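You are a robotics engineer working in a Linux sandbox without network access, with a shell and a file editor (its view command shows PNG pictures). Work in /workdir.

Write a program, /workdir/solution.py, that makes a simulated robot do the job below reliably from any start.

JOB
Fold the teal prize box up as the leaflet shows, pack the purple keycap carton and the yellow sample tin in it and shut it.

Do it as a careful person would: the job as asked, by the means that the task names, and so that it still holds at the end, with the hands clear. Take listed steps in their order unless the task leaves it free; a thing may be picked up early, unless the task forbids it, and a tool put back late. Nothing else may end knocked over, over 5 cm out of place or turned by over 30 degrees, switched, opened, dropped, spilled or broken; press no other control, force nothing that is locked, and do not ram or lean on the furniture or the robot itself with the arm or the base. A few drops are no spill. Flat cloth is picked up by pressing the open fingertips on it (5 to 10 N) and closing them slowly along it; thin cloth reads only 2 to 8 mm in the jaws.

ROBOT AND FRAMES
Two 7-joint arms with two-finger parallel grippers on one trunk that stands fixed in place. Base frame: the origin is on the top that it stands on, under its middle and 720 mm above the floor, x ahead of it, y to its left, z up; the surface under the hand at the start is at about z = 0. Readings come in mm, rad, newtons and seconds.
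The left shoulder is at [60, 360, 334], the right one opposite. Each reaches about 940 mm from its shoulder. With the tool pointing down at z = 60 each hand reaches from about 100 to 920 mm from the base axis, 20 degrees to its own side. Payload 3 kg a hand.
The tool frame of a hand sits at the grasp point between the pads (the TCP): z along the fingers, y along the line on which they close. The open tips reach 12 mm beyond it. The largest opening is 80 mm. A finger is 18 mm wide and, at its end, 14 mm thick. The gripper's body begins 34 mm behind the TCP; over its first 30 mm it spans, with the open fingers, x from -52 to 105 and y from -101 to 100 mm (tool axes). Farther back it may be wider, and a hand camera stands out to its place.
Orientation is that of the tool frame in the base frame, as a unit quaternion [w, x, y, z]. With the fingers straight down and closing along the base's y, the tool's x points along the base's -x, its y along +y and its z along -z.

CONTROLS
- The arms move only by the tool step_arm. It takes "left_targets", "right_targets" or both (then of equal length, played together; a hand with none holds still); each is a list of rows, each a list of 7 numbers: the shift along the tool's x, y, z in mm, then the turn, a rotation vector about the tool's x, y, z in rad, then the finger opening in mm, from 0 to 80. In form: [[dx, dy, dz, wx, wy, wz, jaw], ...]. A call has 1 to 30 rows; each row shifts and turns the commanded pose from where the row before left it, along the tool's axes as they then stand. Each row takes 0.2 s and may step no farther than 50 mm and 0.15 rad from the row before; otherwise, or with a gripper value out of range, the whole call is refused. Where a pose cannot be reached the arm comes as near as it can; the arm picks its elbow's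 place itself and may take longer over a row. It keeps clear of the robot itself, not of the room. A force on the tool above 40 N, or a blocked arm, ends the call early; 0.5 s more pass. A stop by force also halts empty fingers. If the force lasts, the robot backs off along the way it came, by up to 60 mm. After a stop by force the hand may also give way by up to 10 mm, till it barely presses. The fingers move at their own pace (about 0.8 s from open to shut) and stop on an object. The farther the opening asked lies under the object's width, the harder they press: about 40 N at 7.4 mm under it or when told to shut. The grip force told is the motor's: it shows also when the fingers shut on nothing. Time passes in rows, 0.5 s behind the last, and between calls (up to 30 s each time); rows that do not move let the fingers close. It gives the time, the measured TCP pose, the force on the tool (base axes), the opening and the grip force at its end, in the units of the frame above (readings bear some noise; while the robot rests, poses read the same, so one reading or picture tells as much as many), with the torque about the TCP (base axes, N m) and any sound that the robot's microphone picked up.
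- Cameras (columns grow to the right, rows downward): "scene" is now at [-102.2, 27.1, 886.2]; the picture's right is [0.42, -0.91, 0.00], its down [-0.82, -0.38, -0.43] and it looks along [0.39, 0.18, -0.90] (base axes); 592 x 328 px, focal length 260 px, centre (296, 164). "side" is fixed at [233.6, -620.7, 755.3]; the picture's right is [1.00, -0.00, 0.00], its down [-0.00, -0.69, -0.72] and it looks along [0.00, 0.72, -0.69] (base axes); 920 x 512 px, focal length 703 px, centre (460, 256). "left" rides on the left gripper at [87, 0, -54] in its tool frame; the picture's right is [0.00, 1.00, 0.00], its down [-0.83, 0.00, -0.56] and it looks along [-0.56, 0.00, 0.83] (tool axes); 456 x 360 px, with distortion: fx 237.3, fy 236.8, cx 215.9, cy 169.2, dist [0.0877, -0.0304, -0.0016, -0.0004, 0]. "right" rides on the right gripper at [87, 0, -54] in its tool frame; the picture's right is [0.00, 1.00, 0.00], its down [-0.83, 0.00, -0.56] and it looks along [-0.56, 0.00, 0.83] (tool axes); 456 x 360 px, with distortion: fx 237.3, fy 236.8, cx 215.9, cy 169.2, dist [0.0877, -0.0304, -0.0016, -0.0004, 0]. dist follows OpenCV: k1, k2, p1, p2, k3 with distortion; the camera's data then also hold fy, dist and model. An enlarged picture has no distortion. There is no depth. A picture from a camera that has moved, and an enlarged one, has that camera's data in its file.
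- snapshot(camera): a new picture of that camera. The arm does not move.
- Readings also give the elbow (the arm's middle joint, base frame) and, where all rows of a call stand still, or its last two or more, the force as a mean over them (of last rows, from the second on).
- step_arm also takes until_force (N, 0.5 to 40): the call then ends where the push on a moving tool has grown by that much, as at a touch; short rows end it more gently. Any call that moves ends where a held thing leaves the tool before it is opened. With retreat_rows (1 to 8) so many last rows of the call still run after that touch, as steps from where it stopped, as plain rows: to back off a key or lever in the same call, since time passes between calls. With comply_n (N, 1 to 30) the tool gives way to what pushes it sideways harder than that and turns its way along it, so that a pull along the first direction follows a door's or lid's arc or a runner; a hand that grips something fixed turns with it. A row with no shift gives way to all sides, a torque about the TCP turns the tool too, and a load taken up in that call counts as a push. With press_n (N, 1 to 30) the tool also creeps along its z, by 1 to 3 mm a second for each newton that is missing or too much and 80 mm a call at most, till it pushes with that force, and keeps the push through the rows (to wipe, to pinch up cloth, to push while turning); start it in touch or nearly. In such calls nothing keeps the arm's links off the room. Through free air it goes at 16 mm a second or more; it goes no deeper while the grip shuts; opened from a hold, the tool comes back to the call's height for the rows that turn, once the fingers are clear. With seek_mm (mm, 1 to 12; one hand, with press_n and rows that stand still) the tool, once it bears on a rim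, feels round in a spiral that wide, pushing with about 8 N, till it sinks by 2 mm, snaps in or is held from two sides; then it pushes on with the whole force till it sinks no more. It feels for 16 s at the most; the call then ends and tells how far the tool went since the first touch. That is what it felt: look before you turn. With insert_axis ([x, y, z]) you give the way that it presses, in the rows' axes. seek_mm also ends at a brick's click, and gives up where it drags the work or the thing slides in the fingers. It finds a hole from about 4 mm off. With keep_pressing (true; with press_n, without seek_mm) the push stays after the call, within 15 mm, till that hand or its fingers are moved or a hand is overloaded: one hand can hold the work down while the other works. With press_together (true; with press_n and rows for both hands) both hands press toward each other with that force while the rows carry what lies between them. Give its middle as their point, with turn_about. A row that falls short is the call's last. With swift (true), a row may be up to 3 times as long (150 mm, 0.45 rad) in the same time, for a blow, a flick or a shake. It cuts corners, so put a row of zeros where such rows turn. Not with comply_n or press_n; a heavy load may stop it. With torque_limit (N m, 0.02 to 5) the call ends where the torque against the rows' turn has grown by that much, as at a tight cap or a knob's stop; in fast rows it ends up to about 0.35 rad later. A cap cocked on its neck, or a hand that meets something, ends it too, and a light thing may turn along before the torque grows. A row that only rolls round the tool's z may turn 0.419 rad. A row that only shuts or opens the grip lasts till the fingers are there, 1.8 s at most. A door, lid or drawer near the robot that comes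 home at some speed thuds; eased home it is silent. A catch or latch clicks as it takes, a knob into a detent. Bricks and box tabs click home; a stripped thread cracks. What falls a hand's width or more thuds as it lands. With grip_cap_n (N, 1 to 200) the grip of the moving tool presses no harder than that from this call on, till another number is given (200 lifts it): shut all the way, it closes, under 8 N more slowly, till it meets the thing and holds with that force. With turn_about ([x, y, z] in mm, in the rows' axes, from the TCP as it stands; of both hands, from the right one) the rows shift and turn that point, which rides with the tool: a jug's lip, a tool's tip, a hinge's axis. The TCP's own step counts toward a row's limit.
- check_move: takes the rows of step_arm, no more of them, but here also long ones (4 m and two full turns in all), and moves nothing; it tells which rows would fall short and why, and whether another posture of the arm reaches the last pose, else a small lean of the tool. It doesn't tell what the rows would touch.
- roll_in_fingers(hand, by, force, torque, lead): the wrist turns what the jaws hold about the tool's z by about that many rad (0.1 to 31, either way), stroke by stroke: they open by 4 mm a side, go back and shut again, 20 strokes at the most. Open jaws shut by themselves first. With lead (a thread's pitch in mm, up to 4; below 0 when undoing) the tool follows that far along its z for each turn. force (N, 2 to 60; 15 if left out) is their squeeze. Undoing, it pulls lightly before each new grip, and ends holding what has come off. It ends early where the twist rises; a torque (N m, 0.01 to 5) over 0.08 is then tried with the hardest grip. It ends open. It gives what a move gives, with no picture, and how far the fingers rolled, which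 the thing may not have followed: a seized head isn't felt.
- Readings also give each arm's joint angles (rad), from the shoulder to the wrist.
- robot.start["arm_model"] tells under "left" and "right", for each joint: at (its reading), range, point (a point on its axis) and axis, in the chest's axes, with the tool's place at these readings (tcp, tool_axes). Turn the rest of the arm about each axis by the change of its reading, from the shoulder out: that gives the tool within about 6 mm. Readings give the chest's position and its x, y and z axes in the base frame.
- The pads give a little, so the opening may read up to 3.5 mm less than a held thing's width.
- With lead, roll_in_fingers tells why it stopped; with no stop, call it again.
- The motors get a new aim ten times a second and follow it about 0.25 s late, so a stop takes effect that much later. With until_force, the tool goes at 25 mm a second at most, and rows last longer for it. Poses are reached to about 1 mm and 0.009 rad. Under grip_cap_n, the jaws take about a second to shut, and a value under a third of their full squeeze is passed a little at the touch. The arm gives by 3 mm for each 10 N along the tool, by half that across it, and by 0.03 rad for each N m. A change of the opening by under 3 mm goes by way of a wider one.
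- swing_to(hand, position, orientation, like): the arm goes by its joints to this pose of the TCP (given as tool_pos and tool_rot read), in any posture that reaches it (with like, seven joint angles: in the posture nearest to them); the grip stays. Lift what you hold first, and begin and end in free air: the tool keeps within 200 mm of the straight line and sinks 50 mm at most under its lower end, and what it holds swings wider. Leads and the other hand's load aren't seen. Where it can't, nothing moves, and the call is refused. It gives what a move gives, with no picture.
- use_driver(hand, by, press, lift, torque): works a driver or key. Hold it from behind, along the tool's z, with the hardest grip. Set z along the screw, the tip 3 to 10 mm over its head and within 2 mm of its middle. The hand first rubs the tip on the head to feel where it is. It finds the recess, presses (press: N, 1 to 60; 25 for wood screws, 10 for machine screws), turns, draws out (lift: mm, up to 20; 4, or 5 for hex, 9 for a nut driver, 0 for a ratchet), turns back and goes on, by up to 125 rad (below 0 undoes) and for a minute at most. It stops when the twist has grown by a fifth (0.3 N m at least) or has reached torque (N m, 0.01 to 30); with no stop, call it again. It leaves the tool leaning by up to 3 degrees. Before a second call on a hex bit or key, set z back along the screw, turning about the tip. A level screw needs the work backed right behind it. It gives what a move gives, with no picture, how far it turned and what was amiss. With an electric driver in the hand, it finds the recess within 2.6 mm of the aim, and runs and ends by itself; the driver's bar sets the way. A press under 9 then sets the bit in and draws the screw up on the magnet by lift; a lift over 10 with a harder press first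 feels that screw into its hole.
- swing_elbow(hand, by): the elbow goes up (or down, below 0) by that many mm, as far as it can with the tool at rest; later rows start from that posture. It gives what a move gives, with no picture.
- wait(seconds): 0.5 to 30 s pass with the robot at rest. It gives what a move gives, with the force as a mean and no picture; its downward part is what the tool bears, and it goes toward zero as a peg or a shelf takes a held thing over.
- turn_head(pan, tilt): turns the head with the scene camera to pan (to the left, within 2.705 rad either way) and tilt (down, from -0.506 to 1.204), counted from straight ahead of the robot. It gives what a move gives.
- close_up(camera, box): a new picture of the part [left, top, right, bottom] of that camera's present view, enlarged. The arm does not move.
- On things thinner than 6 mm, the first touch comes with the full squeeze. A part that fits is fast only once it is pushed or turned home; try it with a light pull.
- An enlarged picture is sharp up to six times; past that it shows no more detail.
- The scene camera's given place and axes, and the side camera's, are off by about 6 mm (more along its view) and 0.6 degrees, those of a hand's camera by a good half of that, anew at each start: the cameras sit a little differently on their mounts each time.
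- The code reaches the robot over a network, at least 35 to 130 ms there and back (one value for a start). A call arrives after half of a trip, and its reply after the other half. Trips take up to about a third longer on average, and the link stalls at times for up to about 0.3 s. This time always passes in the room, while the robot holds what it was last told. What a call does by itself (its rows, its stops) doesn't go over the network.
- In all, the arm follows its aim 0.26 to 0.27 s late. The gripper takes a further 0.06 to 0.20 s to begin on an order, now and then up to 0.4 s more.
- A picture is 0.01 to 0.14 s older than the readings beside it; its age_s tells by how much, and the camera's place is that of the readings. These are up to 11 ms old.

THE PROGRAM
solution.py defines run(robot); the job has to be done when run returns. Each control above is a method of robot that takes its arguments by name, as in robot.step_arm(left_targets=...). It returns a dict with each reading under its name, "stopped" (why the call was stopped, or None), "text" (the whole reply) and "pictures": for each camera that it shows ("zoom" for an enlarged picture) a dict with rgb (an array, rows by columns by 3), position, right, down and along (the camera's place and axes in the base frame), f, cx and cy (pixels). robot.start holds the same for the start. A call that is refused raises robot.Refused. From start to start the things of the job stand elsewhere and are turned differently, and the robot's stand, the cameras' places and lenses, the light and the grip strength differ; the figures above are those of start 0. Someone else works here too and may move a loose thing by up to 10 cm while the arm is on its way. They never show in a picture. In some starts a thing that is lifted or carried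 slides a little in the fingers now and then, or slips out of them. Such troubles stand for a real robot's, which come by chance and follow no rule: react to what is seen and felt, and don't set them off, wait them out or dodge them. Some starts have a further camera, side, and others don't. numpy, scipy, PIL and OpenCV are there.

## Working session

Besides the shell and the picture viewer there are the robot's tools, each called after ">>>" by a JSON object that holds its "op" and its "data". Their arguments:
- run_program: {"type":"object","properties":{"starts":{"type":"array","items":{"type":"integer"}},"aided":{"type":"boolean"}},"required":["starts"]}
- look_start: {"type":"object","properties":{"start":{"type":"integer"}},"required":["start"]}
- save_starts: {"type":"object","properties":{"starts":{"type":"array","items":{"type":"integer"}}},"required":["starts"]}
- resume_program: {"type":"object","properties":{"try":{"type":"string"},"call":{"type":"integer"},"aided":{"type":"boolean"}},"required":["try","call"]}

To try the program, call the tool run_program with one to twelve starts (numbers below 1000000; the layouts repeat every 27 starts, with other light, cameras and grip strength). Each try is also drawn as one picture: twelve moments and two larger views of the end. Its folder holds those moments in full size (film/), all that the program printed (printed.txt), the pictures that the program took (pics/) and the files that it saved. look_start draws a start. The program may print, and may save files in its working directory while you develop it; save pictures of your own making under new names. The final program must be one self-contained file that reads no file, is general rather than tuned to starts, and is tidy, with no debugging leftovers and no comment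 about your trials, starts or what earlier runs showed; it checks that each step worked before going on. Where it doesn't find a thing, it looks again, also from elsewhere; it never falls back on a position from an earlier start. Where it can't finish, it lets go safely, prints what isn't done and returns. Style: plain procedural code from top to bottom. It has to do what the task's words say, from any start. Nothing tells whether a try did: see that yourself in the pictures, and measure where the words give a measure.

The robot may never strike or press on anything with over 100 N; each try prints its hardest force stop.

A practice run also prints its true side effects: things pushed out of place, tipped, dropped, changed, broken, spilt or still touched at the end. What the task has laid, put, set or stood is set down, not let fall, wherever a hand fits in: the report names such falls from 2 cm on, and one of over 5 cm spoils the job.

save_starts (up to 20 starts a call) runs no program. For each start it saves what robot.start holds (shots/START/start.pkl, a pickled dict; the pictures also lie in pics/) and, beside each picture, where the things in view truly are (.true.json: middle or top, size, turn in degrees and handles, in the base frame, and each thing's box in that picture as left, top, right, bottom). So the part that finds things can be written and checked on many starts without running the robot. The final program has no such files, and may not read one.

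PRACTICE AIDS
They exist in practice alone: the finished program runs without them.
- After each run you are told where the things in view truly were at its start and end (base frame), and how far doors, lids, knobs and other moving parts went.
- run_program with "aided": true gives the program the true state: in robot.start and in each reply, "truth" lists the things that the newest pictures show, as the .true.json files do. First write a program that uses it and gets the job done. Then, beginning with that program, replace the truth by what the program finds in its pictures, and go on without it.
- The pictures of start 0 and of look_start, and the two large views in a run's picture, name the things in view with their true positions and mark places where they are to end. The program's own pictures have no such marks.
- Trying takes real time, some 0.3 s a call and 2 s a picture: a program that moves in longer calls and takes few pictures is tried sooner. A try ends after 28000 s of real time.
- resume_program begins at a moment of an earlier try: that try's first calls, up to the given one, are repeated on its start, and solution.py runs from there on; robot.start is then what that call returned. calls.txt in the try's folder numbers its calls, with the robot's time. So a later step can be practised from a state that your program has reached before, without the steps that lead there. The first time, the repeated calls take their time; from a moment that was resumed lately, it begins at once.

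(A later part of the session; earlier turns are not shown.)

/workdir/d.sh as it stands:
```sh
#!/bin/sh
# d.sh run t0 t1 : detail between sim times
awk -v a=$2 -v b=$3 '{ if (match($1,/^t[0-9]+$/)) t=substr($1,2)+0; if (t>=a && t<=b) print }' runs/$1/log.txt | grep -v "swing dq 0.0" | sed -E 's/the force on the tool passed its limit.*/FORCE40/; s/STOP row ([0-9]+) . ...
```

```bash
cd /workdir; cat src/f_do.py
```

```text
# ---------------------------------------------------------------- working on the box

def at(point):
    return placed(state['pose'], point)


def toward(direction):
    return pose_axes(state['pose']) @ direction


def touch(hand, shift, force=2.):
    """Move slowly until something is felt; returns where the tool then is."""
    if not move(hand, [aim(hand)[0] + shift], step=0.8, until_force=force):
        raise Trouble('the %s hand felt nothing where it should have' % hand)
    return tool_pose(hand)[0]


def take_places(plan):
    """Bring the hands over their work, and hold the card down with the holding one."""
    goals = {role['hand']: role['q'][0] for role in sorted(plan.values(), key=lambda role: -np.abs(role['q'][0] - HOME)[:2].sum())}
    travel({hand: HOME for hand in HANDS if hand not in goals} | goals)
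    for role in plan.values():
        move(role['hand'], [on_box(*role['keys'][0])], role.get('jaw', 0))
    check_box(goals)
    if 'holder' not in plan:
        return
    holder = plan['holder']
    hand, (p, R) = holder['hand'], on_box(*holder['keys'][1])
    if holder.get('pinch'):
        pinch(hand, p, R)
    else:
        if holder['arc']:
            move(hand, list(at(np.array(holder['arc']))) + [p + 8 * UP] * 2 + [p + 4 * UP])
            ang('rocked')  #D
        else:
            lower(hand, p + 4 * UP, R)
        touch(hand, -11 * UP, 4)
    keep_pressing(hand, holder.get('press', 26))


def pinch(hand, p, R):
    """Take a standing panel firmly between the fingers."""
    move(hand, [(p - depth * R[:, 2], R) for depth in (36, 24)])
    settle(hand)
    move(hand, [p - depth * R[:, 2] for depth in (10, 3, 0, 0)])
    move(hand, [p] * 5, 0)
    ang('pinched')  #D
    if not 1.2 < reading(hand, 'opening') < 13:
        raise Trouble('the %s hand did not get hold of the card' % hand)


def leave_places(plan):
    for name in ('worker', 'holder')[:len(plan)]:
        role = plan[name]
        hand = role['hand']
        if role.get('pinch'):
            move(hand, [aim(hand)[0]] * 2, 30)
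        if role.get('arc'):
            move(hand, list(at(np.array(role['arc'][::-1]))))
        rise(hand, role['keys'][0][0][2])
        move(hand, [on_box(*role['keys'][0])])


def back_off(first=None):
    """After a mishap, let go of the card and lift the hands clear, beginning with the one named."""
    state['aim'], state['pressing'] = {hand: tool_pose(hand) for hand in HANDS}, {}
    height = hover_over(state['bends'])
    for hand in sorted(HANDS, key=lambda hand: hand != first):
        with suppress(Trouble):
            if hand in free_hands() and 1 < reading(hand, 'opening') < 40:
                stay(hand, 2, jaw=44)
        try:
            if aim(hand)[0][2] < height - 10:
                rise(hand, height)
        except Trouble:
            with suppress(Trouble):
                move(hand, [aim(hand)[0] - 30 * aim(hand)[1][:, 2]])


def feel_edge(hand, p, R, out):
    """From p beside the card, feel for its edge just over the table. Returns the tool's place there."""
    lower(hand, p + 3 * UP, R)
    p = p + 1.2 * UP
    move(hand, [p + UP, p, p - out])
    felt = touch(hand, -16 * out + UP * np.clip(p[2] - tool_pose(hand)[0][2], -0.5, 1))
    return aim(hand)[0] + UP * np.clip(TIP + 0.9 - felt[2], -1, 0.5)


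def lever_up(role, rest):
    """Squeeze a panel by its edge, lead that up and let it spring back. Returns by how much the edge was felt off its place."""
    hand, part, out = role['hand'], role['part'], toward(role['out'])
    p, R = on_box(*role['keys'][1])

    def edge_at(angle, squeeze):
        return toward(turned(part['axis'], angle) @ ((part['reach'] - squeeze) * part['out'] - 1.5 * UP))

    for attempt in range(3):
        start = feel_edge(hand, p + 2 * attempt * out, R, out) - edge_at(rest, 0)
        error = out * ((start + edge_at(0, 0) - p) @ out + 6)
        log('    edge error', error @ out)  #D
        move(hand, [start + edge_at(rest, squeeze) for squeeze in (2, 4.5, 6.5, 6.5)])
        move(hand, [start + edge_at(angle, np.interp(angle, [0, 20, 50], [6.5, 8.5, 6.5]))
                    for angle in rest + (50 - rest) * np.linspace(0.1, 1, 11) ** 1.4])
        ang('lifted')  #D
        if reading(hand, 'contact_force') @ out > 2.5:
            move(hand, [start + edge_at(angle, (angle - 50) / 4.7) for angle in np.linspace(50, 22, 6)] + [start + edge_at(22, -9)])
            ang('rest')  #D
            return error
        rest = max(rest, 4)
    raise Trouble('the fingers slip off the edge')


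def fold_flat(plan):
    """Raise a flat panel, get the fingers behind it, and push it over far enough for it to stay up."""
    role = plan['worker']
    hand, part, peak, leaning = role['hand'], role['part'], role['peak'], role['keys'][3][1]
    rest, error = state['bends'].get(role['name'], 0.), 0.

    def behind(angle, gap=0.):
        lap = np.interp(angle, [22, 60, 125, 170], [8, 15, 15, 6])
        p, R = on_box(against(part, angle, leaning, lap) + gap * part['out'], leaning)
        return p + error, R

    if rest < 25:
        rest, error = 22., lever_up(role, max(rest - 4, 0))
    else:
        lower(hand, *behind(rest, 16))
    move(hand, [behind(rest, 7), behind(rest, 2)], step=8)
    move(hand, [behind(angle, -1) for angle in np.arange(rest, 70, 4)] + [
        behind(angle) for angle in (*np.arange(max(rest, 74), peak - 18, 6), *np.linspace(peak - 15, peak, 6))])
    ang('peak')  #D
    pause(7)
    rest = 0.65 * (peak - 16) - 12
    move(hand, [behind(angle) for angle in np.linspace(peak, rest, 7)] + [behind(rest, 8)])
    move(hand, [(aim(hand)[0] + 40 * UP, on_box(*role['keys'][1])[1])])
    ang('done')  #D


def best_grip(way):
    """The hand, grip and posture that take the box farthest along a row of poses."""
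    options = grips(state['bends'])
    best = (-99., None)
    for hand in free_hands():
        found = ways(hand, options, way[:1], 80).get(0)
        if found is None:
            continue
        other = chain(OTHER[hand], HOME)[2]
        p, R = (np.array([options[i]['keys'][1][k] for i in found['choice']]) for k in (0, 1))
        spots = np.array([options[i]['spot'] for i in found['choice']])
        above = np.array([options[i]['keys'][0][0] for i in found['choice']])
        q, room = found['q'][:, 1], np.minimum(found['room'], ball_gap(found['balls'], other).min(-1) - 4).clip(None, ROOMY)
        for count, pose in enumerate(way[1:], 2):
            q = follow(hand, q, placed(pose, p), pose_axes(pose) @ R)
            free, balls = freedom(hand, q)
            room = np.min([room, free, ball_gap(balls, other) - 4, lookup(state['table'], placed(pose, spots)) - 20], 0)
            free, balls = freedom(hand, follow(hand, q, placed(pose, above), pose_axes(pose) @ R))
            lifted = np.minimum(free, ball_gap(balls, other) - 4)
            score = 40 * count / len(way) + 10 * (count == len(way)) + np.minimum(room, lifted) - found['cost'] / 2
            score[np.minimum(room, lifted) < 3] = -99
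            i = score.argmax()
            if score[i] > best[0]:
                best = score[i], dict(options[found['choice'][i]], hand=hand, q=found['q'][i], way=way[:count])
    if best[1] is None:
        raise Trouble('no hand can take hold of the box to slide it')
    return best[1]


def slide(way):
    """Slide the box some way along a row of poses, by a standing panel or, while it is flat, by pressing on it."""
    flat = is_flat()
    role = best_grip(way[:6] if flat else way)
    hand, way, (p, R) = role['hand'], role['way'], role['keys'][1]
    log('SLIDE', hand, role.get('name', role['spot']), len(way), way[-1] * [1, 1, 57.3])  #D
    travel({OTHER[hand]: HOME, hand: role['q'][0]})
    move(hand, [on_box(*role['keys'][0])], role.get('jaw', 40))
    check_box([hand])
    if flat:
        lower(hand, *on_box(p + 4 * UP, R))
        touch(hand, -11 * UP)
        press = {'press_n': 15, 'insert_axis': (-R[2]).tolist()}
        stay(hand, 3, **press)
        for pose in way[1:]:
            move(hand, [(np.append(placed(pose, p)[:2], aim(hand)[0][2]), pose_axes(pose) @ R)], step=4, turn=0.03, **press)
            state['pose'] = pose
        lag = np.clip(np.degrees(way[-1, 2] - way[0, 2]), -5, 5)
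        move(hand, [(aim(hand)[0], turned(UP, lag) @ aim(hand)[1])], turn=0.03, **press)
    else:
        pinch(hand, *on_box(p, R))
        poses = [(placed(pose, p + 2 * UP), pose_axes(pose) @ R) for pose in (state['pose'], *way[1:])]
        try:
            move(hand, poses + [poses[-1][0] - 2 * UP] * 2, step=25, turn=0.1)
        finally:
            axes = aim(hand)[1] @ R.T
            state['pose'] = np.append((aim(hand)[0] - axes @ p)[:2], np.arctan2(axes[1, 0], axes[0, 0]))
        move(hand, [aim(hand)[0]] * 3, 30)
    rise(hand)
    ang('let go')  #D


def fold_ear(plan):
    """Take an ear loosely between the fingers and swing it round its crease, far enough for it to stay."""
    role = plan['worker']
    hand, rest = role['hand'], state['bends'].get(role['name'], 0.)

    def arc(start, end):
        return [on_box(*on_ear(role['name'], angle, role['facing'])) for angle in np.linspace(start, end, int(abs(end - start) / 7) + 2)]

    p, R = arc(rest, rest)[0]
    lower(hand, p, R)
    stay(hand, 3)
    move(hand, [p] * 4, 5.5)
    ang('forked')  #D
    move(hand, arc(rest, 148))
    pause(5)
    ang('peak')  #D
    move(hand, arc(148, 86))
    move(hand, [aim(hand)[0]] * 2, 22)
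    ang('done')  #D


def tip_tray(plan):
    """Tip the tray onto a wall and set it down again, which leaves that wall raised."""
    role = plan['worker']
    hand, (p, R) = role['hand'], role['keys'][1]
    pinch(hand, *on_box(p, R))
    way = [on_box(*tipped(role['name'], p, R, angle)) for angle in np.linspace(0, role['peak'], 20)]
    try:
        move(hand, way)
        ang('tipped')  #D
    finally:
        reached = np.argmin([np.linalg.norm(spot - aim(hand)[0]) for spot, axes in way])
        if reading(hand, 'opening') > 1.2:
            move(hand, way[reached:8:-1])
            if 'holder' in plan:
                rise(plan['holder']['hand'])
            move(hand, way[min(reached, 8)::-1])
    ang('back')  #D
    stay(hand, 2, jaw=30)
    ang('done')  #D


def roll_front(plan):
    """Roll the front wall, its top and the inner wall over the ears, then pinch, press and smooth them till the tabs click."""
    role = plan['worker']
    hand, R, clicks = role['hand'], on_box(*role['keys'][1])[1], state['clicks']
    arc = [pusher(np.array([0, -55 + 37 * np.cos(a), 57 - 37 * np.sin(a)])) for a in np.radians(np.arange(0, 53, 4))]
    way = list(at(np.array([*role['way'], *arc, *np.linspace(arc[-1], pusher(np.array([0, -35., 12])), 6)]) + role['shift']))
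    above, beside, against_side = at(np.array(role['nudge']))
    move(hand, [above])
    lower(hand, beside, R)
    move(hand, [against_side] * 3, step=4)
    ang('nudged')  #D
    move(hand, [beside], step=6)
    move(hand, [above, on_box(*role['keys'][0])])
    ang('nudge off')  #D
    lower(hand, way[0], R)
    move(hand, [way[0] + k * (way[1] - way[0]) for k in (0.3, 0.6)])
    move(hand, way[1:])
    ang('rolled')  #D

    def astride(jaw):
        return at(np.array([0, -77.5 + jaw / 2, 12 + TIP]) + role['shift'])

    for jaw in (44, 26):
        move(hand, [astride(jaw)] * 3, jaw)
    for attempt in range(4):
        move(hand, [astride(14)] * 6, 0)
        ang('pinched')  #D
        move(hand, [astride(10)] * 5, 8)
        ang('light')  #D
        stay(hand, 12, press_n=28)
        ang('pressed')  #D
        stay(hand, 3, jaw=26)
        move(hand, [np.append(astride(jaw)[:2], aim(hand)[0][2]) for jaw in np.repeat([10, 17, 23, 27], 4)], press_n=26)
        ang('smoothed')  #D
        move(hand, [aim(hand)[0] + 14 * UP] * 3)
        settle(hand)
        ang('done')  #D
        if state['clicks'] > clicks:
            return
        move(hand, [astride(26)] * 2, step=4)
    raise Trouble('the tabs do not click')


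def free_hands():
    return [hand for hand in HANDS if not state['held'] or state['held']['hand'] != hand]


def holds_prize(hand):
    return 36 < reading(hand, 'opening') < 58


def make_room(hand, name, pose, R, views):
    """Drag a prize a little way by its top, to where the fingers have most room beside it."""
    taken = (state['heights'] > 0) | cells_under_box() | ~state['table top']
    for other in state['prizes'].keys() - {name}:
        seen = find_prize(views, other, cells_within(pose, (260, 260)))
        taken |= cells_within(state['prizes'][other] if seen is None else seen, PRIZES[other]['size'])
    shifts = np.array([turned(UP, angle) @ (26 * U) for angle in range(0, 360, 30)])
    around = placed(pose, np.array([(u, v, 0.) for u in (-32, 32) for v in (-45, -15, 15, 45)]))
    room = lookup(np.minimum(signed_distance(taken), state['stand']), around + shifts[:, None])
    top = tip_at(pose * [1, 1, 0] + 32 * UP, R)
    free = freedom(hand, follow(hand, np.tile(joints(hand), (len(shifts), 1)), top + shifts, R))[0]
    shift = shifts[np.argmax(np.minimum(room, 20).sum(1) + 8 * np.minimum(free, 0))]
    move(hand, [top + 20 * UP] * 5, 0)
    move(hand, [top], step=10)
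    touch(hand, -22 * UP, 3)
    press = {'press_n': 8, 'insert_axis': (-R[2]).tolist()}
    stay(hand, 3, **press)
    move(hand, [aim(hand)[0] + shift] * 3, step=3, **press)
    ang('dragged')  #D


def pick_up(name, role):
    """Look at a prize from above, feel for what it lies on, and lift it."""
    hand, pose = role['hand'], state['prizes'][name]
    travel({OTHER[hand]: HOME, hand: role['q'][0]})
    (above, R), (p, _) = role['keys']
    views = []
    for higher in (0, 50):
        move(hand, [(placed(pose, above + higher * UP), pose_axes(pose) @ R)], role['jaw'])
        views.append(picture(hand))
        seen = find_prize(views, name, cells_within(pose, (90, 90)))
        trace_prize(name, seen, views)  #D
        if seen is not None:
            break
    else:
        raise Trouble('the %s is not where it was' % name)
    seen[2] = pose[2] + wrapped(2 * (seen[2] - pose[2])) / 2
    if pose_distance(seen * [1, 1, 0.4], pose * [1, 1, 0.4]) > 30:
        raise Trouble('the %s has been moved' % name)
    p, R = placed(seen, p), pose_axes(seen) @ R
    lower(hand, p + 15 * UP, R)
    if touch(hand, -33 * UP, 3)[2] > p[2] - 1.5:
        move(hand, [p + 40 * UP])
        make_room(hand, name, seen, R, views)
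        raise Trouble('the fingers are not beside the %s' % name)
    move(hand, [aim(hand)[0] + GRIP_HEIGHT * UP])
    stay(hand, 1, jaw=0)
    ang('gripped')  #D
    if not holds_prize(hand):
        stay(hand, 1, jaw=role['jaw'])
        raise Trouble('the %s hand did not get hold of the %s' % (hand, name))
    state['held'] = dict(role, name=name, origin=(p, R))
    move(hand, [aim(hand)[0] + 8 * UP, np.append(p[:2], above[2])], step=15)
    if not holds_prize(hand):
        raise Trouble('the %s slipped out of the fingers' % name)


def set_down(hand, p, R):
    """Lower the held prize till it rests on something near this pose, and let go."""
    if not holds_prize(hand):
        raise Trouble('the prize slipped out of the fingers')
    move(hand, [(p + 70 * UP, R)])
    move(hand, [p + 26 * UP], step=10)
    touch(hand, -36 * UP, 4)
    ang('set down %.1f' % (aim(hand)[0][2] - p[2]))  #D
    state['held'] = None
    stay(hand, 2, jaw=reading(hand, 'opening') + 8)


def put_in(plan):
    set_down(plan['worker']['hand'], *on_box(*plan['worker']['keys'][1]))


def shut_lid(plan):
    """Push the lid over from behind, back the box up, steer the flap in from the front, and press the lid home."""
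    role, rear, front = plan['worker'], plan['worker']['hand'], plan['holder']['hand']
    R, (holding, S) = role['keys'][-1][1], plan['holder']['keys'][1]
    across = holding[0] * U

    def thumb(lid, flap, down):
        return at(on_flap(lid, flap, S, down) + across)

    def lid_to(angle):
        move(rear, [at(astride_lid(angle, R))], step=2.5)
        ang('lid %d' % angle)  #D

    move(rear, list(at(np.array(role['approach']))), step=20)
    move(rear, list(at(np.array(role['way']))))
    ang(120)  #D
    state['bends'] = state['bends'] | SPRUNG_LID
    if role['fresh']:
        move(rear, [at(astride_lid(36, R))], LID_JAW, step=8)
    lid_to(46)
    move(front, list(at(holding + np.array([[0, -14, 9], [0, -55, 12], [0, -55, 65]]))))
    settle(front)
    ang('off')  #D
    lid_to(63)
    flap = min(state['bends']['lid flap'], 65)
    if SABOTAGE and role['fresh']:  #D
        lid_to(75), lid_to(88), lid_to(60)  #D
        raise Trouble('sabotage')  #D
    move(front, [thumb(63, flap - 4, 26) - depth * toward(S[:, 2]) for depth in (22, 12, 6, 0)])
    move(front, [thumb(63, angle, 26) for angle in np.linspace(flap, 104, 15)])
    ang('bent')  #D
    for lid, angle, down in ((67, 107, 32), (71, 106, 28), (76, 104, 26), (82, 100, 17)):
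        move(front, [thumb(min(lid - 4, 76), angle, down)], step=3)
        lid_to(lid)
    move(front, list(aim(front)[0] + np.array([[0, -4, 0], [0, -9, 1], [0, -25, 5], [0, -25, 45]]) @ pose_axes(state['pose']).T))
    ang('let go')  #D
    lid_to(87)
    lid_to(92)
    top = at(tip_at(across + [0, -42, 57], S))
    move(front, [top + 40 * UP, top + 32 * UP])
    move(front, [top + 12 * UP], step=3)
    ang('half')  #D
    move(front, [top - 14 * UP], step=1.5, until_force=14)
    pause(6)
    ang('pressed %.1f' % (aim(front)[0] - top)[2])  #D
    move(front, [aim(front)[0] + 15 * UP, aim(front)[0] + 50 * UP])
    move(rear, [aim(rear)[0] + 5 * UP] * 4)
    move(rear, [aim(rear)[0] + (toward(V) + UP) * shift for shift in (3, 8, 25)])
    ang('clear')  #D
```

```bash
cd /workdir; ./d.sh 081_start39 1260 1500 260; tail -30 runs/081_start39/printed.txt
```

```text
LOOK 44 park pic 101 share 0.97 len 2702 moved [-0.9 -2.5 -0.4] err [-0.3 -1.7 -0.3] {'LF': (60, 60, 58.5)}
 proof 10985
PLAN purple keycap carton 22 t 1264.0 [ 198.6 -182.7 -30.1] {'worker': ('right', ([0., 0., 0.]), ([ 0. , 0.9, -0.3]), ([ 0. , -0.3, -0.9]))}
 t1274 r [-308.7 216.7 89.4] e [-0.2 0.5 -0. ] F [ 0.3 0.4 -0.2] j 70.2 
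PRIZE 45 purple keycap carton score 0.31 err [-1.2 -9.3 2.3]
 t1275 r [-303.6 208.7 61.7] e [-0.8 0.3 -0.7] F [-0.2 -0.3 0.6] j 70.2 
 t1276 r [-303.1 208.4 42.5] e [-0.3 -0. 0.1] F [-0.8 0.4 0.2] j 70.2 
 t1283 r [-302.4 207.8 21.6] e [0. 0. 0.] F [-0.3 0.3 0.9] j 70.1 TOUCH 30
 t1284 r [-302.1 207.6 27.6] e [ 0.7 -0.8 0. ] F [-0.5 0.1 0.7] j 70.2 
 t1286 r [-302.1 207.6 27.4] e [ 0.7 -0.8 -0.2] F [-0.6 0.6 -0.7] j 49.0 
 > gripped BW=21 FW=90 IW=89 LBE=83 LFE=90 LLW=95 LS=90 L=-1 LF=58 RBE=85 RFE=90 RLW=97 RS=89 WT=90 @[[199, -182, 2], -30, 0] 
 t1288 r [-301.4 207.3 88.7] e [ 1.4 -1.1 -0.7] F [ 0.8 -0.9 -0.6] j 49.0 
PRINT purple keycap carton: the right arm did not get to its place
 t1291 r swing dq 0.82 e [-474.1 515.1 -105.5] stopped the held thing left the tool; the commanded pose is now the measured one
PRINT Not finished, since the right arm did not get to its place. Not done: purple keycap carton, yellow sample tin, lid.
PRINT The arms could not be put away, since the prize slipped out of the fingers.
left front ear: the arms have no free way
left front ear: the arms have no free way
inner wall: the left hand was stopped, fell short or lost its hold
purple keycap carton: the right arm did not get to its place
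Not finished, since the right arm did not get to its place. Not done: purple keycap carton, yellow sample tin, lid.
The arms could not be put away, since the prize slipped out of the fingers.
```

```bash
cd /workdir; tail -22 runs/081_start39/log.txt | cut -c1-260; tail -12 runs/081_start39/calls.txt | cut -c1-400; ls runs/081_start39 runs/081_start39/film; cat src/dbg.py
```

```text
  t1264 r swing dq 0.03 e [-0.3  0.3 -0.2] 
LOOK 44 park pic 101 share 0.97 len 2702 moved [-0.9 -2.5 -0.4] err [-0.3 -1.7 -0.3] {'LF': (60, 60, 58.5)}
    proof 10985
PLAN purple keycap carton 22 t 1264.0 [ 198.6 -182.7  -30.1] {'worker': ('right', array([0., 0., 0.]), array([ 0. ,  0.9, -0.3]), array([ 0. , -0.3, -0.9]))}
  t1267 l swing dq 0.02 e [-0.1 -0.8 -0.2] 
  t1270 r swing dq 0.06 e [ 0.4 -0.8  0.1] 
  t1272 r swing dq 0.02 e [-1.2 -0.8 -0.1] 
  t1274 r [-308.7  216.7   89.4] e [-0.2  0.5 -0. ] F [ 0.3  0.4 -0.2] j 70.2  
PRIZE 45 purple keycap carton score 0.31 err [-1.2 -9.3  2.3]
  t1275 r [-303.6  208.7   61.7] e [-0.8  0.3 -0.7] F [-0.2 -0.3  0.6] j 70.2  
  t1276 r [-303.1  208.4   42.5] e [-0.3 -0.   0.1] F [-0.8  0.4  0.2] j 70.2  
  t1283 r [-302.4  207.8   21.6] e [0. 0. 0.] F [-0.3  0.3  0.9] j 70.1 STOP row 30 (right hand): the force on the tool changed by as mu 
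  t1284 r [-302.1  207.6   27.6] e [ 0.7 -0.8  0. ] F [-0.5  0.1  0.7] j 70.2  
  t1286 r [-302.1  207.6   27.4] e [ 0.7 -0.8 -0.2] F [-0.6  0.6 -0.7] j 49.0  
    > gripped BW=21 FW=90 IW=89 LBE=83 LFE=90 LLW=95 LS=90 L=-1 LF=58 RBE=85 RFE=90 RLW=97 RS=89 WT=90 @[[199, -182, 2], -30, 0] 
  t1288 r [-301.4  207.3   88.7] e [ 1.4 -1.1 -0.7] F [ 0.8 -0.9 -0.6] j 49.0  
  t1290 r swing dq 0.04 e [-5.5 -3.1  0.2] 
PRINT purple keycap carton: the right arm did not get to its place
  t1291 r swing dq 0.82 e [-474.1  515.1 -105.5] stopped (right hand): the held thing left the tool; the commanded pose is now the measured one
PRINT Not finished, since the right arm did not get to its place. Not done: purple keycap carton, yellow sample tin, lid.
  t1292 r swing dq 0.03 e [-0.3  0.3 -0.1] 
PRINT The arms could not be put away, since the prize slipped out of the fingers.
638 1273.9 s step_arm
639 1274.0 s snapshot
640 1275.2 s step_arm
641 1276.4 s step_arm
642 1283.2 s step_arm
643 1284.0 s step_arm
644 1285.9 s step_arm
645 1287.5 s step_arm
646 1289.5 s swing_to
647 1289.7 s snapshot
648 1291.1 s swing_to
649 1292.3 s swing_to
runs/081_start39:
calls.txt
film
film.png
full.txt
log.txt
look001.pkl
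look002.pkl
look003.pkl
look004.pkl
look005.pkl
look006.pkl
look007.pkl
look008.pkl
look009.pkl
look010.pkl
look011.pkl
look012.pkl
look013.pkl
look014.pkl
look015.pkl
look016.pkl
look017.pkl
look018.pkl
look019.pkl
look020.pkl
look021.pkl
look022.pkl
look023.pkl
look024.pkl
look025.pkl
look026.pkl
look027.pkl
look028.pkl
look029.pkl
look030.pkl
look031.pkl
look032.pkl
look033.pkl
look034.pkl
look035.pkl
look036.pkl
look037.pkl
look038.pkl
look039.pkl
look040.pkl
look041.pkl
look042.pkl
look043.pkl
look044.pkl
look045.pkl
pics
printed.txt
route4512519.pkl
route4513126.pkl
route4513698.pkl
route4514364.pkl
route4517296.pkl
route4517888.pkl
route4518414.pkl
route4518991.pkl
solution.py

runs/081_start39/film:
00_0s.png
01_56s.png
02_92s.png
03_150s.png
04_235s.png
05_330s.png
06_503s.png
07_652s.png
08_807s.png
09_918s.png
10_1074s.png
11_1292s.png


# ---- debugging layer
import time, pickle, builtins
np.set_printoptions(precision=1, suppress=True, linewidth=200)
LOG = open('log.txt', 'w')
FULL = open('full.txt', 'w')
TRUE = {}
SPLIT = 5
SABOTAGE = False
def log(*a): builtins.print(*a, file=LOG, flush=True)
def print(*a): log('PRINT', *a); builtins.print(*a)
def absorb(reply):
    for t in reply.get('truth') or []: TRUE[t['name'].replace('teal prize box', '').strip()] = t
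_note = note
def note(reply):
    builtins.print(reply['text'], '\n', file=FULL, flush=True)
    absorb(reply)
    return _note(reply)
_view_of = view_of
def view_of(camera, reply):
    absorb(reply); state['npic'] = state.get('npic', 0) + 1
    return dict(_view_of(camera, reply), raw=(camera, {'pictures': reply['pictures']}, {k: v for k, v in state['reply'].items() if 'joint a' in k or 'opening' in k}))
def true_bends():
    return {n: t['now'] for n, t in TRUE.items() if 'now' in t}
def true_pose():
    b = TRUE['']; return np.array([b['centre'][0], b['centre'][1], np.radians(b['yaw'])])
def short(n): return ''.join(w[0] for w in n.split()).upper()
def angles():
    if '' not in TRUE: return ''
    return ' '.join(f"{short(n)}={a:.0f}" for n, a in sorted(true_bends().items()) if abs(a) > 0.4) + ' @' + str([TRUE[''].get(k) for k in ('centre', 'yaw', 'tilt')]).replace('.0', '')
def trace_move(hand, p, reply):
    B = pose_axes(state.get('pose', np.zeros(3))).T; m = tool_pose(hand)[0]; c = state.get('pose', np.zeros(3)) * [1, 1, 0]
    extra = [l[:130] for l in reply['text'].split('\n') if l and not l.startswith(('left_', 'right_', 'chest', 'head', 't:', 'stopped', 'stops so', 'left joints', 'right joints')) and 'changed by as' not in l]
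    stop = 'STOP ' + str(reply['stopped'])[11:70] if reply['stopped'] else ''
    log(f"  t{reply['t']:.0f} {hand[0]}", B @ (m - c), 'e', B @ (m - p), 'F', B @ reading(hand, 'contact_force'), 'j', reply[hand + '_opening'], stop, extra or '')
def trace_swing(hand, q, reply):
    d = np.abs(joints(hand) - q).max()
    log(f"  t{reply['t']:.0f} {hand[0]} swing dq {d:.2f} e", tool_pose(hand)[0] - aim(hand)[0], reply['stopped'] or '')
def ang(text=''): log('    >', text, angles(), state['reply'].get('sound') or '')
def pose_error(pose, true):
    return np.append(((pose - true) * [1, 1, 0] @ pose_axes(true))[:2], np.degrees(wrapped(pose[2] - true[2])))
def dump(kind, views, **more):
    state['ndump'] = state.get('ndump', 0) + 1
    pickle.dump(dict(kind=kind, raw=[v['raw'] for v in views], true=dict(TRUE), **{k: state[k] for k in ('pose', 'bends', 'mounts', 'whites')},
                     heights=state['heights'].astype('f2'), **more), open('look%03d.pkl' % state['ndump'], 'wb'))
    return state['ndump']
def trace_look(kind, fit, views, outcome=None):
    err = pose_error(fit['pose'], true_pose()) if '' in TRUE else ''
    log('LOOK', dump(kind, views, outcome=outcome), kind, 'pic', state['npic'], 'share %.2f len %d' % (fit['share'], fit['length']), 'moved', pose_error(fit['pose'], state['pose']), 'err', err,
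        {short(n): (round(float(a)), round(float(fit['bends'][n])), true_bends().get(n)) for n, a in (outcome or {}).items()} or '')
def trace_prize(name, seen, views):
    t = TRUE.get(name); err = pose_error(seen, np.array([*t['centre'][:2], np.radians(t['yaw'])])) if t and seen is not None else seen
    log('PRIZE', dump(name, views), name, 'score %.2f' % state.get('score', 0), 'err', err)
def trace_plan(name, score, plan):
    log('PLAN', name, round(score), 't', state['reply']['t'], state['pose'] * [1, 1, 57.3], {r: (plan[r]['hand'], plan[r]['spot'].round(), plan[r]['keys'][1][1][:, 0], plan[r]['keys'][1][1][:, 2]) for r in plan})
def trace_route(case):
    log('NOROUTE', case[0], [q.round(2).tolist() for q in case[1:]])
    pickle.dump((case, {k: state.get(k) for k in ('pose', 'bends', 'heights', 'table top', 'prizes', 'board')}), open('route%d.pkl' % (time.time() * 100 % 1e7), 'wb'))
```

```bash
cd /workdir; cat src/d_plan.py; grep -n "def put_step" -A48 src/e_steps.py; grep -n "^PRIZES\|^GRIP_HEIGHT\|^HOVER\|^HOME" -A2 src/*.py
```

```text
# ---------------------------------------------------------------- planning

CELL = 10.
CORNER = np.array([-400., -900., 0.])
SHAPE = (135, 181, 75)
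CELLS = CORNER + CELL * np.stack(np.meshgrid(*map(np.arange, SHAPE[:2]), 0, indexing='ij'), -1)[:, :, 0]
GRID = [np.arange(40., 561, 20), np.arange(-440., 501, 20), np.radians(np.arange(-180., 180, 10))]
POSES = np.stack(np.meshgrid(*GRID, indexing='ij'), -1)
HOVER = 105.
TWISTS = np.array([0., 0.35, -0.35, 0.7, -0.7, 0.87, -0.87, 1.05, -1.05])
ROOMY = 22.
HALF_WAY = -50.
HOME = np.array([-1.15, -0.3, 0., 2.2, 0., 1.25, -0.5])


def lookup(field, points):
    index = (points - CORNER)[..., :field.ndim] / CELL
    return ndimage.map_coordinates(field, np.moveaxis(index, -1, 0), order=1, mode='nearest')


def least_over_grid(field, points):
    """For each pose of the grid, the least value of a map under these points of the box."""
    fine = ndimage.zoom(field, [(2 * n - 1) / n for n in field.shape], order=1)
    rows, columns = (np.round((GRID[i] - CORNER[i]) * 2 / CELL).astype(int) for i in (0, 1))
    least = np.empty(POSES.shape[:3])
    for i, yaw in enumerate(GRID[2]):
        shift = np.round(placed([0, 0, yaw], points) * 2 / CELL).astype(int)
        least[..., i] = fine[np.clip(rows[:, None, None] + shift[:, 0], 0, fine.shape[0] - 1),
                             np.clip(columns[:, None] + shift[:, 1], 0, fine.shape[1] - 1)].min(-1)
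    return least


def map_room(heights, table):
    """Turn a map of the things' heights and of the table top into distances, with the robot's stand added."""
    z = CELL * np.arange(SHAPE[2])
    x, y = CELLS[..., 0, None], CELLS[..., 1, None]
    pole = np.hypot(x + 0.2 * np.maximum(z - 130, 0), y) < np.where(z <= 130, 44, 28)
    feet = np.hypot(x - np.clip(x, -20, 60), np.abs(y) - 360)
    shoulders = np.sqrt((x - SHOULDER[0]) ** 2 + (np.abs(y) + SHOULDER[1]) ** 2 + (z - SHOULDER[2]) ** 2) < 100
    solid = ((z < heights[..., None]) & (heights[..., None] > 0)) | pole | shoulders | (feet < np.where(z < 180, 105, 78)) & (z < 280)
    state['space'] = (CELL * ndimage.distance_transform_edt(~solid) - CELL / 2).astype('f4')
    state['stand'] = signed_distance(((np.hypot(x, y) < 50) | (feet < 103))[..., 0])
    state['ground'] = signed_distance(heights > 0)
    state['table'] = -signed_distance(table)


def signed_distance(inside):
    return CELL * np.where(inside, 0.5 - ndimage.distance_transform_edt(inside), ndimage.distance_transform_edt(~inside) - 0.5)


def ball_gap(a, b, ra=WIDE, rb=WIDE):
    """Smallest gap between two sets of balls."""
    square = (a * a).sum(-1)[..., :, None] + (b * b).sum(-1)[..., None, :] - 2 * a @ b.swapaxes(-1, -2)
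    return (np.sqrt(np.maximum(square, 0)) - ra[:, None] - rb).min((-1, -2))


def freedom(hand, q, by_joints=False):
    """The room that an arm has toward its joints' ends, singular postures, the things around and itself, and its balls."""
    balls, jacobian = chain(hand, q)[2:]
    room = slack(q)
    if not by_joints:
        strain = np.trace(np.linalg.inv(jacobian @ jacobian.swapaxes(-1, -2) + 1e-6 * np.eye(6)), axis1=-1, axis2=-2)
        room = np.minimum(room, 350 * (strain ** -0.5 - 0.025))
    around = (lookup(state['space'], balls[..., FIRST_FREE:, :]) - RADII[FIRST_FREE:]).min(-1)
    above = (balls[..., FIRST_FREE:FIRST_WRIST + 6, 2] - RADII[FIRST_FREE:FIRST_WRIST + 6]).min(-1) - 55
    own = ball_gap(balls[..., :FIRST_FREE, :], balls[..., FIRST_WRIST:, :], RADII[:FIRST_FREE], RADII[FIRST_WRIST:]) - 28
    return np.min([room, around, above, own], 0), balls


def body_gap(p, R, points, jaw=None):
    """Gap between the gripper's body and points or the table, in the same axes. With jaw, the fingers count for points that stand up."""
    local = (points - p) @ R
    outside = np.maximum(BODY[:, 0] - local[:, None], local[:, None] - BODY[:, 1]).max(-1).min()
    if jaw is not None:
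        beside = np.abs(local[points[:, 2] > 12] - [0, 0, -11]) - [PAD[0] + 3, jaw / 2 + PAD[1] + 3, 23]
        outside = min(outside, beside.max(-1).min(initial=99))
    return min(outside, p[2] + np.minimum(BODY[:, 0] * R[2], BODY[:, 1] * R[2]).sum(-1).min())


def ways(hand, options, poses, keep):
    """For each box pose, the best few postures in which an arm can go through the key poses of one of the options."""
    if not options:
        return {}
    p = placed(poses, np.array([[key[0] for key in option['keys']] for option in options]))
    R = pose_axes(poses)[:, None, None] @ np.array([[key[1] for key in option['keys']] for option in options])
    hand_balls = p[..., None, :] + (BALLS[6][:, :3] - LINKS[6]) @ R.swapaxes(-1, -2)
    near = (lookup(state['space'], hand_balls) - BALLS[6][:, 3]).min((-1, -2))
    on_table = lookup(state['table'], placed(poses, np.array([option['spot'] for option in options])))
    which, choice = np.nonzero((near > 0) & (on_table > 25))
    q = posture(hand, p[which, choice][:, None], R[which, choice][:, None], TWISTS[:, None])
    fair = (slack(q).min(-1) > 8) & (np.abs(np.diff(q[..., [4, 5, 6]], axis=-2)).max((-1, -2), initial=0) < 1.2)
    pair, twist = np.nonzero(fair & (np.cumsum(fair, 1) <= (9 if len(poses) == 1 else 3)))
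    q, which, choice = q[pair, twist], which[pair], choice[pair]
    p, R, room = p[which, choice], R[which, choice], np.full(len(q), 99.)
    for k in range(1, q.shape[1] if len(poses) == 1 and len(q) else 0):
        q[:, k], turn = q[:, k - 1], Rotation.from_matrix(R[:, k] @ R[:, k - 1].swapaxes(1, 2)).as_rotvec()
        for part in (0.25, 0.5, 0.75, 1):
            goal = p[:, k - 1] + part * (p[:, k] - p[:, k - 1])
            q[:, k] = follow(hand, q[:, k], goal, Rotation.from_rotvec(part * turn).as_matrix() @ R[:, k - 1])
            room = np.minimum(room, freedom(hand, q[:, k])[0])
    at_keys, balls = freedom(hand, q)
    room = np.minimum(room, at_keys.min(-1))
    for refused in state['refused'][hand]:
        room[np.abs(q[:, 0] - refused).max(-1) < 0.15] = 0
    liking = np.array([option.get('cost', 0.) for option in options])[choice] + 3 * np.abs(TWISTS[twist])
    liking += 25 * (np.clip(q[:, 0, 0] - 1.55, 0, None) + np.clip(-0.6 - q[:, 0, 1], 0, None))
    order = np.lexsort((liking - np.minimum(room, ROOMY), which))
    best = {}
    for i in order[room[order] > 0]:
        if len(best.setdefault(which[i], [])) < keep:
            best[which[i]].append(i)
    return {n: {'room': room[i], 'cost': liking[i], 'q': q[i], 'balls': balls[i], 'choice': choice[i]} for n, i in best.items()}


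def assignments(step, poses):
    """For each box pose, the best way to share a step between the arms: a score and each role's hand, option and posture.

    A single pose is searched more thoroughly. Where only the working hand has a way, the score is HALF_WAY.
    """
    results = [(-99., None)] * len(poses)
    holders = step.get('holder', []) + step.get('spare holder', []) * (len(poses) == 1)
    for worker in step.get('hands', HANDS):
        working = ways(worker, step['worker'], poses, 40 if len(poses) == 1 else 8)
        open_poses = sorted(working)
        if not open_poses:
            continue
        if 'holder' not in step:
            for n, work in working.items():
                room = np.minimum(work['room'], ball_gap(work['balls'], chain(OTHER[worker], HOME)[2]).min(-1))
                score = np.where(room > 7, np.minimum(room, ROOMY) - 0.5 * work['cost'], -99)
                w = score.argmax()
                if score[w] > results[n][0]:
                    results[n] = score[w], {'worker': dict(step['worker'][work['choice'][w]], hand=worker, q=work['q'][w])}
            continue
        holding = ways(OTHER[worker], holders, poses[open_poses], 400 if len(poses) == 1 else 16)
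        for i, held in holding.items():
            n = open_poses[i]
            work = working[n]
            a = held['balls']
            gaps = np.transpose([np.minimum(ball_gap(a[:, -1:], b).min(-1), ball_gap(a[:, 0], b[0])) for b in work['balls']])
            room = np.minimum(np.minimum(held['room'][:, None], work['room']), gaps)
            score = np.where(room > 7, np.minimum(room, ROOMY) - 0.5 * (held['cost'][:, None] + work['cost']),
                             HALF_WAY + np.clip(room, -99, 0) / 5)
            h, w = np.unravel_index(score.argmax(), score.shape)
            if score[h, w] > results[n][0]:
                results[n] = score[h, w], None if room[h, w] <= 7 else {
                    'holder': dict(holders[held['choice'][h]], hand=OTHER[worker], q=held['q'][h]),
                    'worker': dict(step['worker'][work['choice'][w]], hand=worker, q=work['q'][w])}
    return results


def joints(hand):
    return reading(hand, 'joint angles')


def find_route(hand, start, goal, other):
    """Postures that take an arm from start to goal, clear of the things, the box and the other arm's posture; or None.

    Routes grow from both ends toward random postures until two of them meet.
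    """
    case = hand, start, goal, other  #D
    other = chain(OTHER[hand], other)[2]
    if ball_gap(chain(hand, goal)[2], other) < 2:
        return None
    box = rim_points(state['bends'])
    box = np.vstack([placed(state['pose'], box[box[:, 2] > 70][::2]), -999 * UP])
    random, ends = state['random'], np.array([start, goal])

    def room_of(q):
        room, balls = freedom(hand, q, by_joints=True)
        return np.min([room, ball_gap(balls, other), (balls[..., 2] - RADII).min(-1) - 62,
                       ball_gap(balls, box, RADII, np.full(len(box), 8.))], 0)

    def advance(a, b):
        q = np.linspace(a, b, int(np.abs(b - a).max() / 0.09) + 6, axis=1)
        wanted = np.minimum((room_of(ends) - 3 + 60 * np.abs(q[..., None, :] - ends).max(-1)).min(-1), 25) - attempt / 3
        count = np.cumprod(room_of(q) > wanted, 1).sum(1)
        return q[np.arange(len(q)), np.maximum(count - 2, 0) + (count == q.shape[1])], count == q.shape[1]

    def apart(a, b):
        return np.linalg.norm((a - b) * [1.5, 1.5, 1, 1, 0.5, 0.5, 0.3], axis=-1)

    trees, targets = ([[start]], [[goal]]), ends.mean(0)[None]
    for attempt in range(36):
        met = np.ones(len(targets), bool)
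        for tree in trees:
            tips = np.array([route[-1] for route in tree])
            nearest = apart(targets[:, None], tips).argmin(1)
            reached, arrived = advance(tips[nearest], targets)
            tree += [tree[i] + [q] for i, q in zip(nearest, reached)]
            met &= arrived
        routes = [np.array(trees[0][i] + trees[1][i][-2::-1]) for i in np.nonzero(met)[0] - len(targets)]
        if routes:
            route = min(routes, key=lambda route: apart(route[1:], route[:-1]).sum())
            kept = [0]
            while kept[-1] < len(route) - 1:
                ahead = route[kept[-1] + 1:]
                kept.append(kept[-1] + 1 + np.nonzero(advance(np.tile(route[kept[-1]], (len(ahead), 1)), ahead)[1])[0].max(initial=0))
            return route[kept]
        p, R = chain(hand, ends)[:2]
        lifted = follow(hand, np.tile(ends, (6, 1, 1)), p + random.uniform([-30, -30, 0], [30, 30, 150], (6, 2, 3)), R)
        mixed = random.dirichlet([1, 1, 0.2 + attempt / 10], 24) @ np.vstack([lifted[0], HOME])
        grown = np.array([tree[i][-1] for tree in trees for i in random.integers(len(tree), size=8)])
        targets = np.vstack([*lifted, *state['passed'][hand][-6:], mixed + random.normal(0, 0.1 * min(attempt, 6), (24, 7)),
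                             grown + random.normal(0, 0.15, (16, 7))])
        targets = np.clip(targets, LOW + 0.1, HIGH - 0.1)
    trace_route(case)  #D
    return None


def travel(goals):
    """Take the arms by their joints to these postures, one after the other; if need be, one first makes way for the other."""
    for attempt in range(4):
        now = {hand: joints(hand) for hand in HANDS}
        moves = [(hand, q) for hand, q in goals.items() if np.abs(q - now[hand]).max() > 0.02][::(-1) ** attempt]
        orders = [moves, moves[::-1]][:len(moves) or 1] + [
            [(hand, HOME), (OTHER[hand], goals.get(OTHER[hand], now[OTHER[hand]])), (hand, goals.get(hand, now[hand]))]
            for hand in HANDS]
        for order in orders:
            postures, routes = dict(now), []
            for hand, q in order:
                route = find_route(hand, postures[hand], q, postures[OTHER[hand]])
                if route is None:
                    break
                postures[hand] = q
                routes.append((hand, route))
            else:
                break
        else:
            break
        if all(swing(hand, q) for hand, route in routes for q0, q1 in zip(route, route[1:]) if np.abs(q1 - q0).max() > 0.02
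               for q in np.linspace(q0, q1, int(np.abs(q1 - q0).max() / 1.4) + 2)[1:]):
            return
    raise Trouble('the arms have no free way')


def park():
    travel({hand: HOME for hand in sorted(HANDS, key=lambda hand: np.abs(joints(hand) - HOME)[:2].sum())})
228:def put_step(name):
229-    """Putting a prize into the box. If no grip that suits the box gets at it, it is first put on a free spot of the table."""
230-    pick = state['held'] or best_pick(name, [hold for hold in HOLDS if box_places(name, hold)], 5) or best_pick(name, HOLDS, -50)
231-    if not pick:
232-        raise Trouble('no hand can get at the %s' % name)
233-    return {'worker': box_places(name, pick['hold']) or table_places(name, pick['hold']), 'hands': (pick['hand'],), 'pick': pick}
234-
235-
236-def on_lid(back, lid, R, lap):
237-    """Tool position that puts the closed fingertips behind the lid, lap from its front edge, at these folding angles."""
238-    part = PANELS['lid']
239-    return against(dict(part, hinge=about('back wall', part['hinge'], back)), back + lid, R, lap)
240-
241-
242-def astride_lid(lid, R):
243-    """Tool position with one open finger behind the back wall and the other on the lid, which stands at this angle."""
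244-    across = np.cross(R[:, 2], U) * np.sign(np.cross(R[:, 2], U)[2])
245-    middle = (78 + SLIP) * V + LID_JAW / 2 * across * V
246-    edges = middle + np.outer([LID_JAW / 2, LID_JAW / 2 + PAD[1]], across)
247-    heights = 54.6 + (76.5 - edges[:, 1]) / np.tan(np.radians(lid)) + 1.5 / np.sin(np.radians(lid))
248-    return middle + UP * (heights - edges[:, 2]).max() - TIP * R[:, 2]
249-
250-
251-def on_flap(lid, flap, R, down):
252-    """Tool position that puts the fingertips' upper edge on the outside of the flap, this far down from its crease."""
253-    F, t = panel_frames({'back wall': 90, 'lid': lid, 'lid flap': flap})['lid flap']
254-    return F @ [0, 272.7 + down, 0] + t - TIP * R[:, 2] + PAD[0] * R[:, 0] + SLIP * V
255-
256-
257-def lid_step(bends):
258-    """One hand holds the front wall down and then steers the flap, while the other pushes the lid over.
259-
260-    A lid whose own crease is still flat is raised by its edge. One that has been bent before stands up, and is met from behind.
261-    """
262-    workers, holders, raised, fresh = [], [], bends.get('back wall', 0.), bends.get('lid', 0) < 15
263-    for facing in (U, -U):
264-        R = tool(facing, 36 * V)
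265-
266-        def behind(total):
267-            back = np.interp(total, [raised, max(raised + 1, 85), 115], [raised, max(raised, 77), 89])
268-            return np.maximum(on_lid(back, total - back, R, np.interp(total, [60, 100], [10, 30])), [-np.inf, -np.inf, 40])
269-
270-        if fresh:
271-            approach = [behind(raised) + 25 * V + 30 * UP, behind(raised) + 14 * V, behind(raised) + 6 * V]
272-            way = [behind(total) for total in np.linspace(raised, 120, 25)]
273-        else:
274-            approach = [astride_lid(44, R) + 185 * V]
275-            way = list(np.linspace(approach[0], astride_lid(44, R), 25))
276-        keys = [(p, R) for p in (approach[0], way[0], way[-2], astride_lid(92, R))]
src/d3_room.py:5:PRIZES = {'purple keycap carton': {'colour': 'purple', 'size': np.array([50., 95.]), 'across': -32.},
src/d3_room.py-6-          'yellow sample tin': {'colour': 'yellow', 'size': np.array([48., 78.]), 'across': 34.5}}
src/d3_room.py-7-DRAWINGS = [(u, w) for w in (236, 151) for u in (-150, -50, 50, 150)] + [(-155, 62), (-27, 60), (127, 56)]
--
src/d_plan.py:11:HOVER = 105.
src/d_plan.py-12-TWISTS = np.array([0., 0.35, -0.35, 0.7, -0.7, 0.87, -0.87, 1.05, -1.05])
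src/d_plan.py-13-ROOMY = 22.
--
src/d_plan.py:15:HOME = np.array([-1.15, -0.3, 0., 2.2, 0., 1.25, -0.5])
src/d_plan.py-16-
src/d_plan.py-17-
--
src/e_steps.py:11:GRIP_HEIGHT = 6.
src/e_steps.py-12-SPRUNG_LID = {'back wall': 42., 'lid': 40.}
src/e_steps.py-13-HOLDS = [(lean, shift, skew) for lean in (0, 10, -10, 20, -20, 30, -30, -38, -45) for shift in (0, 14, -14, 26, -26)
```

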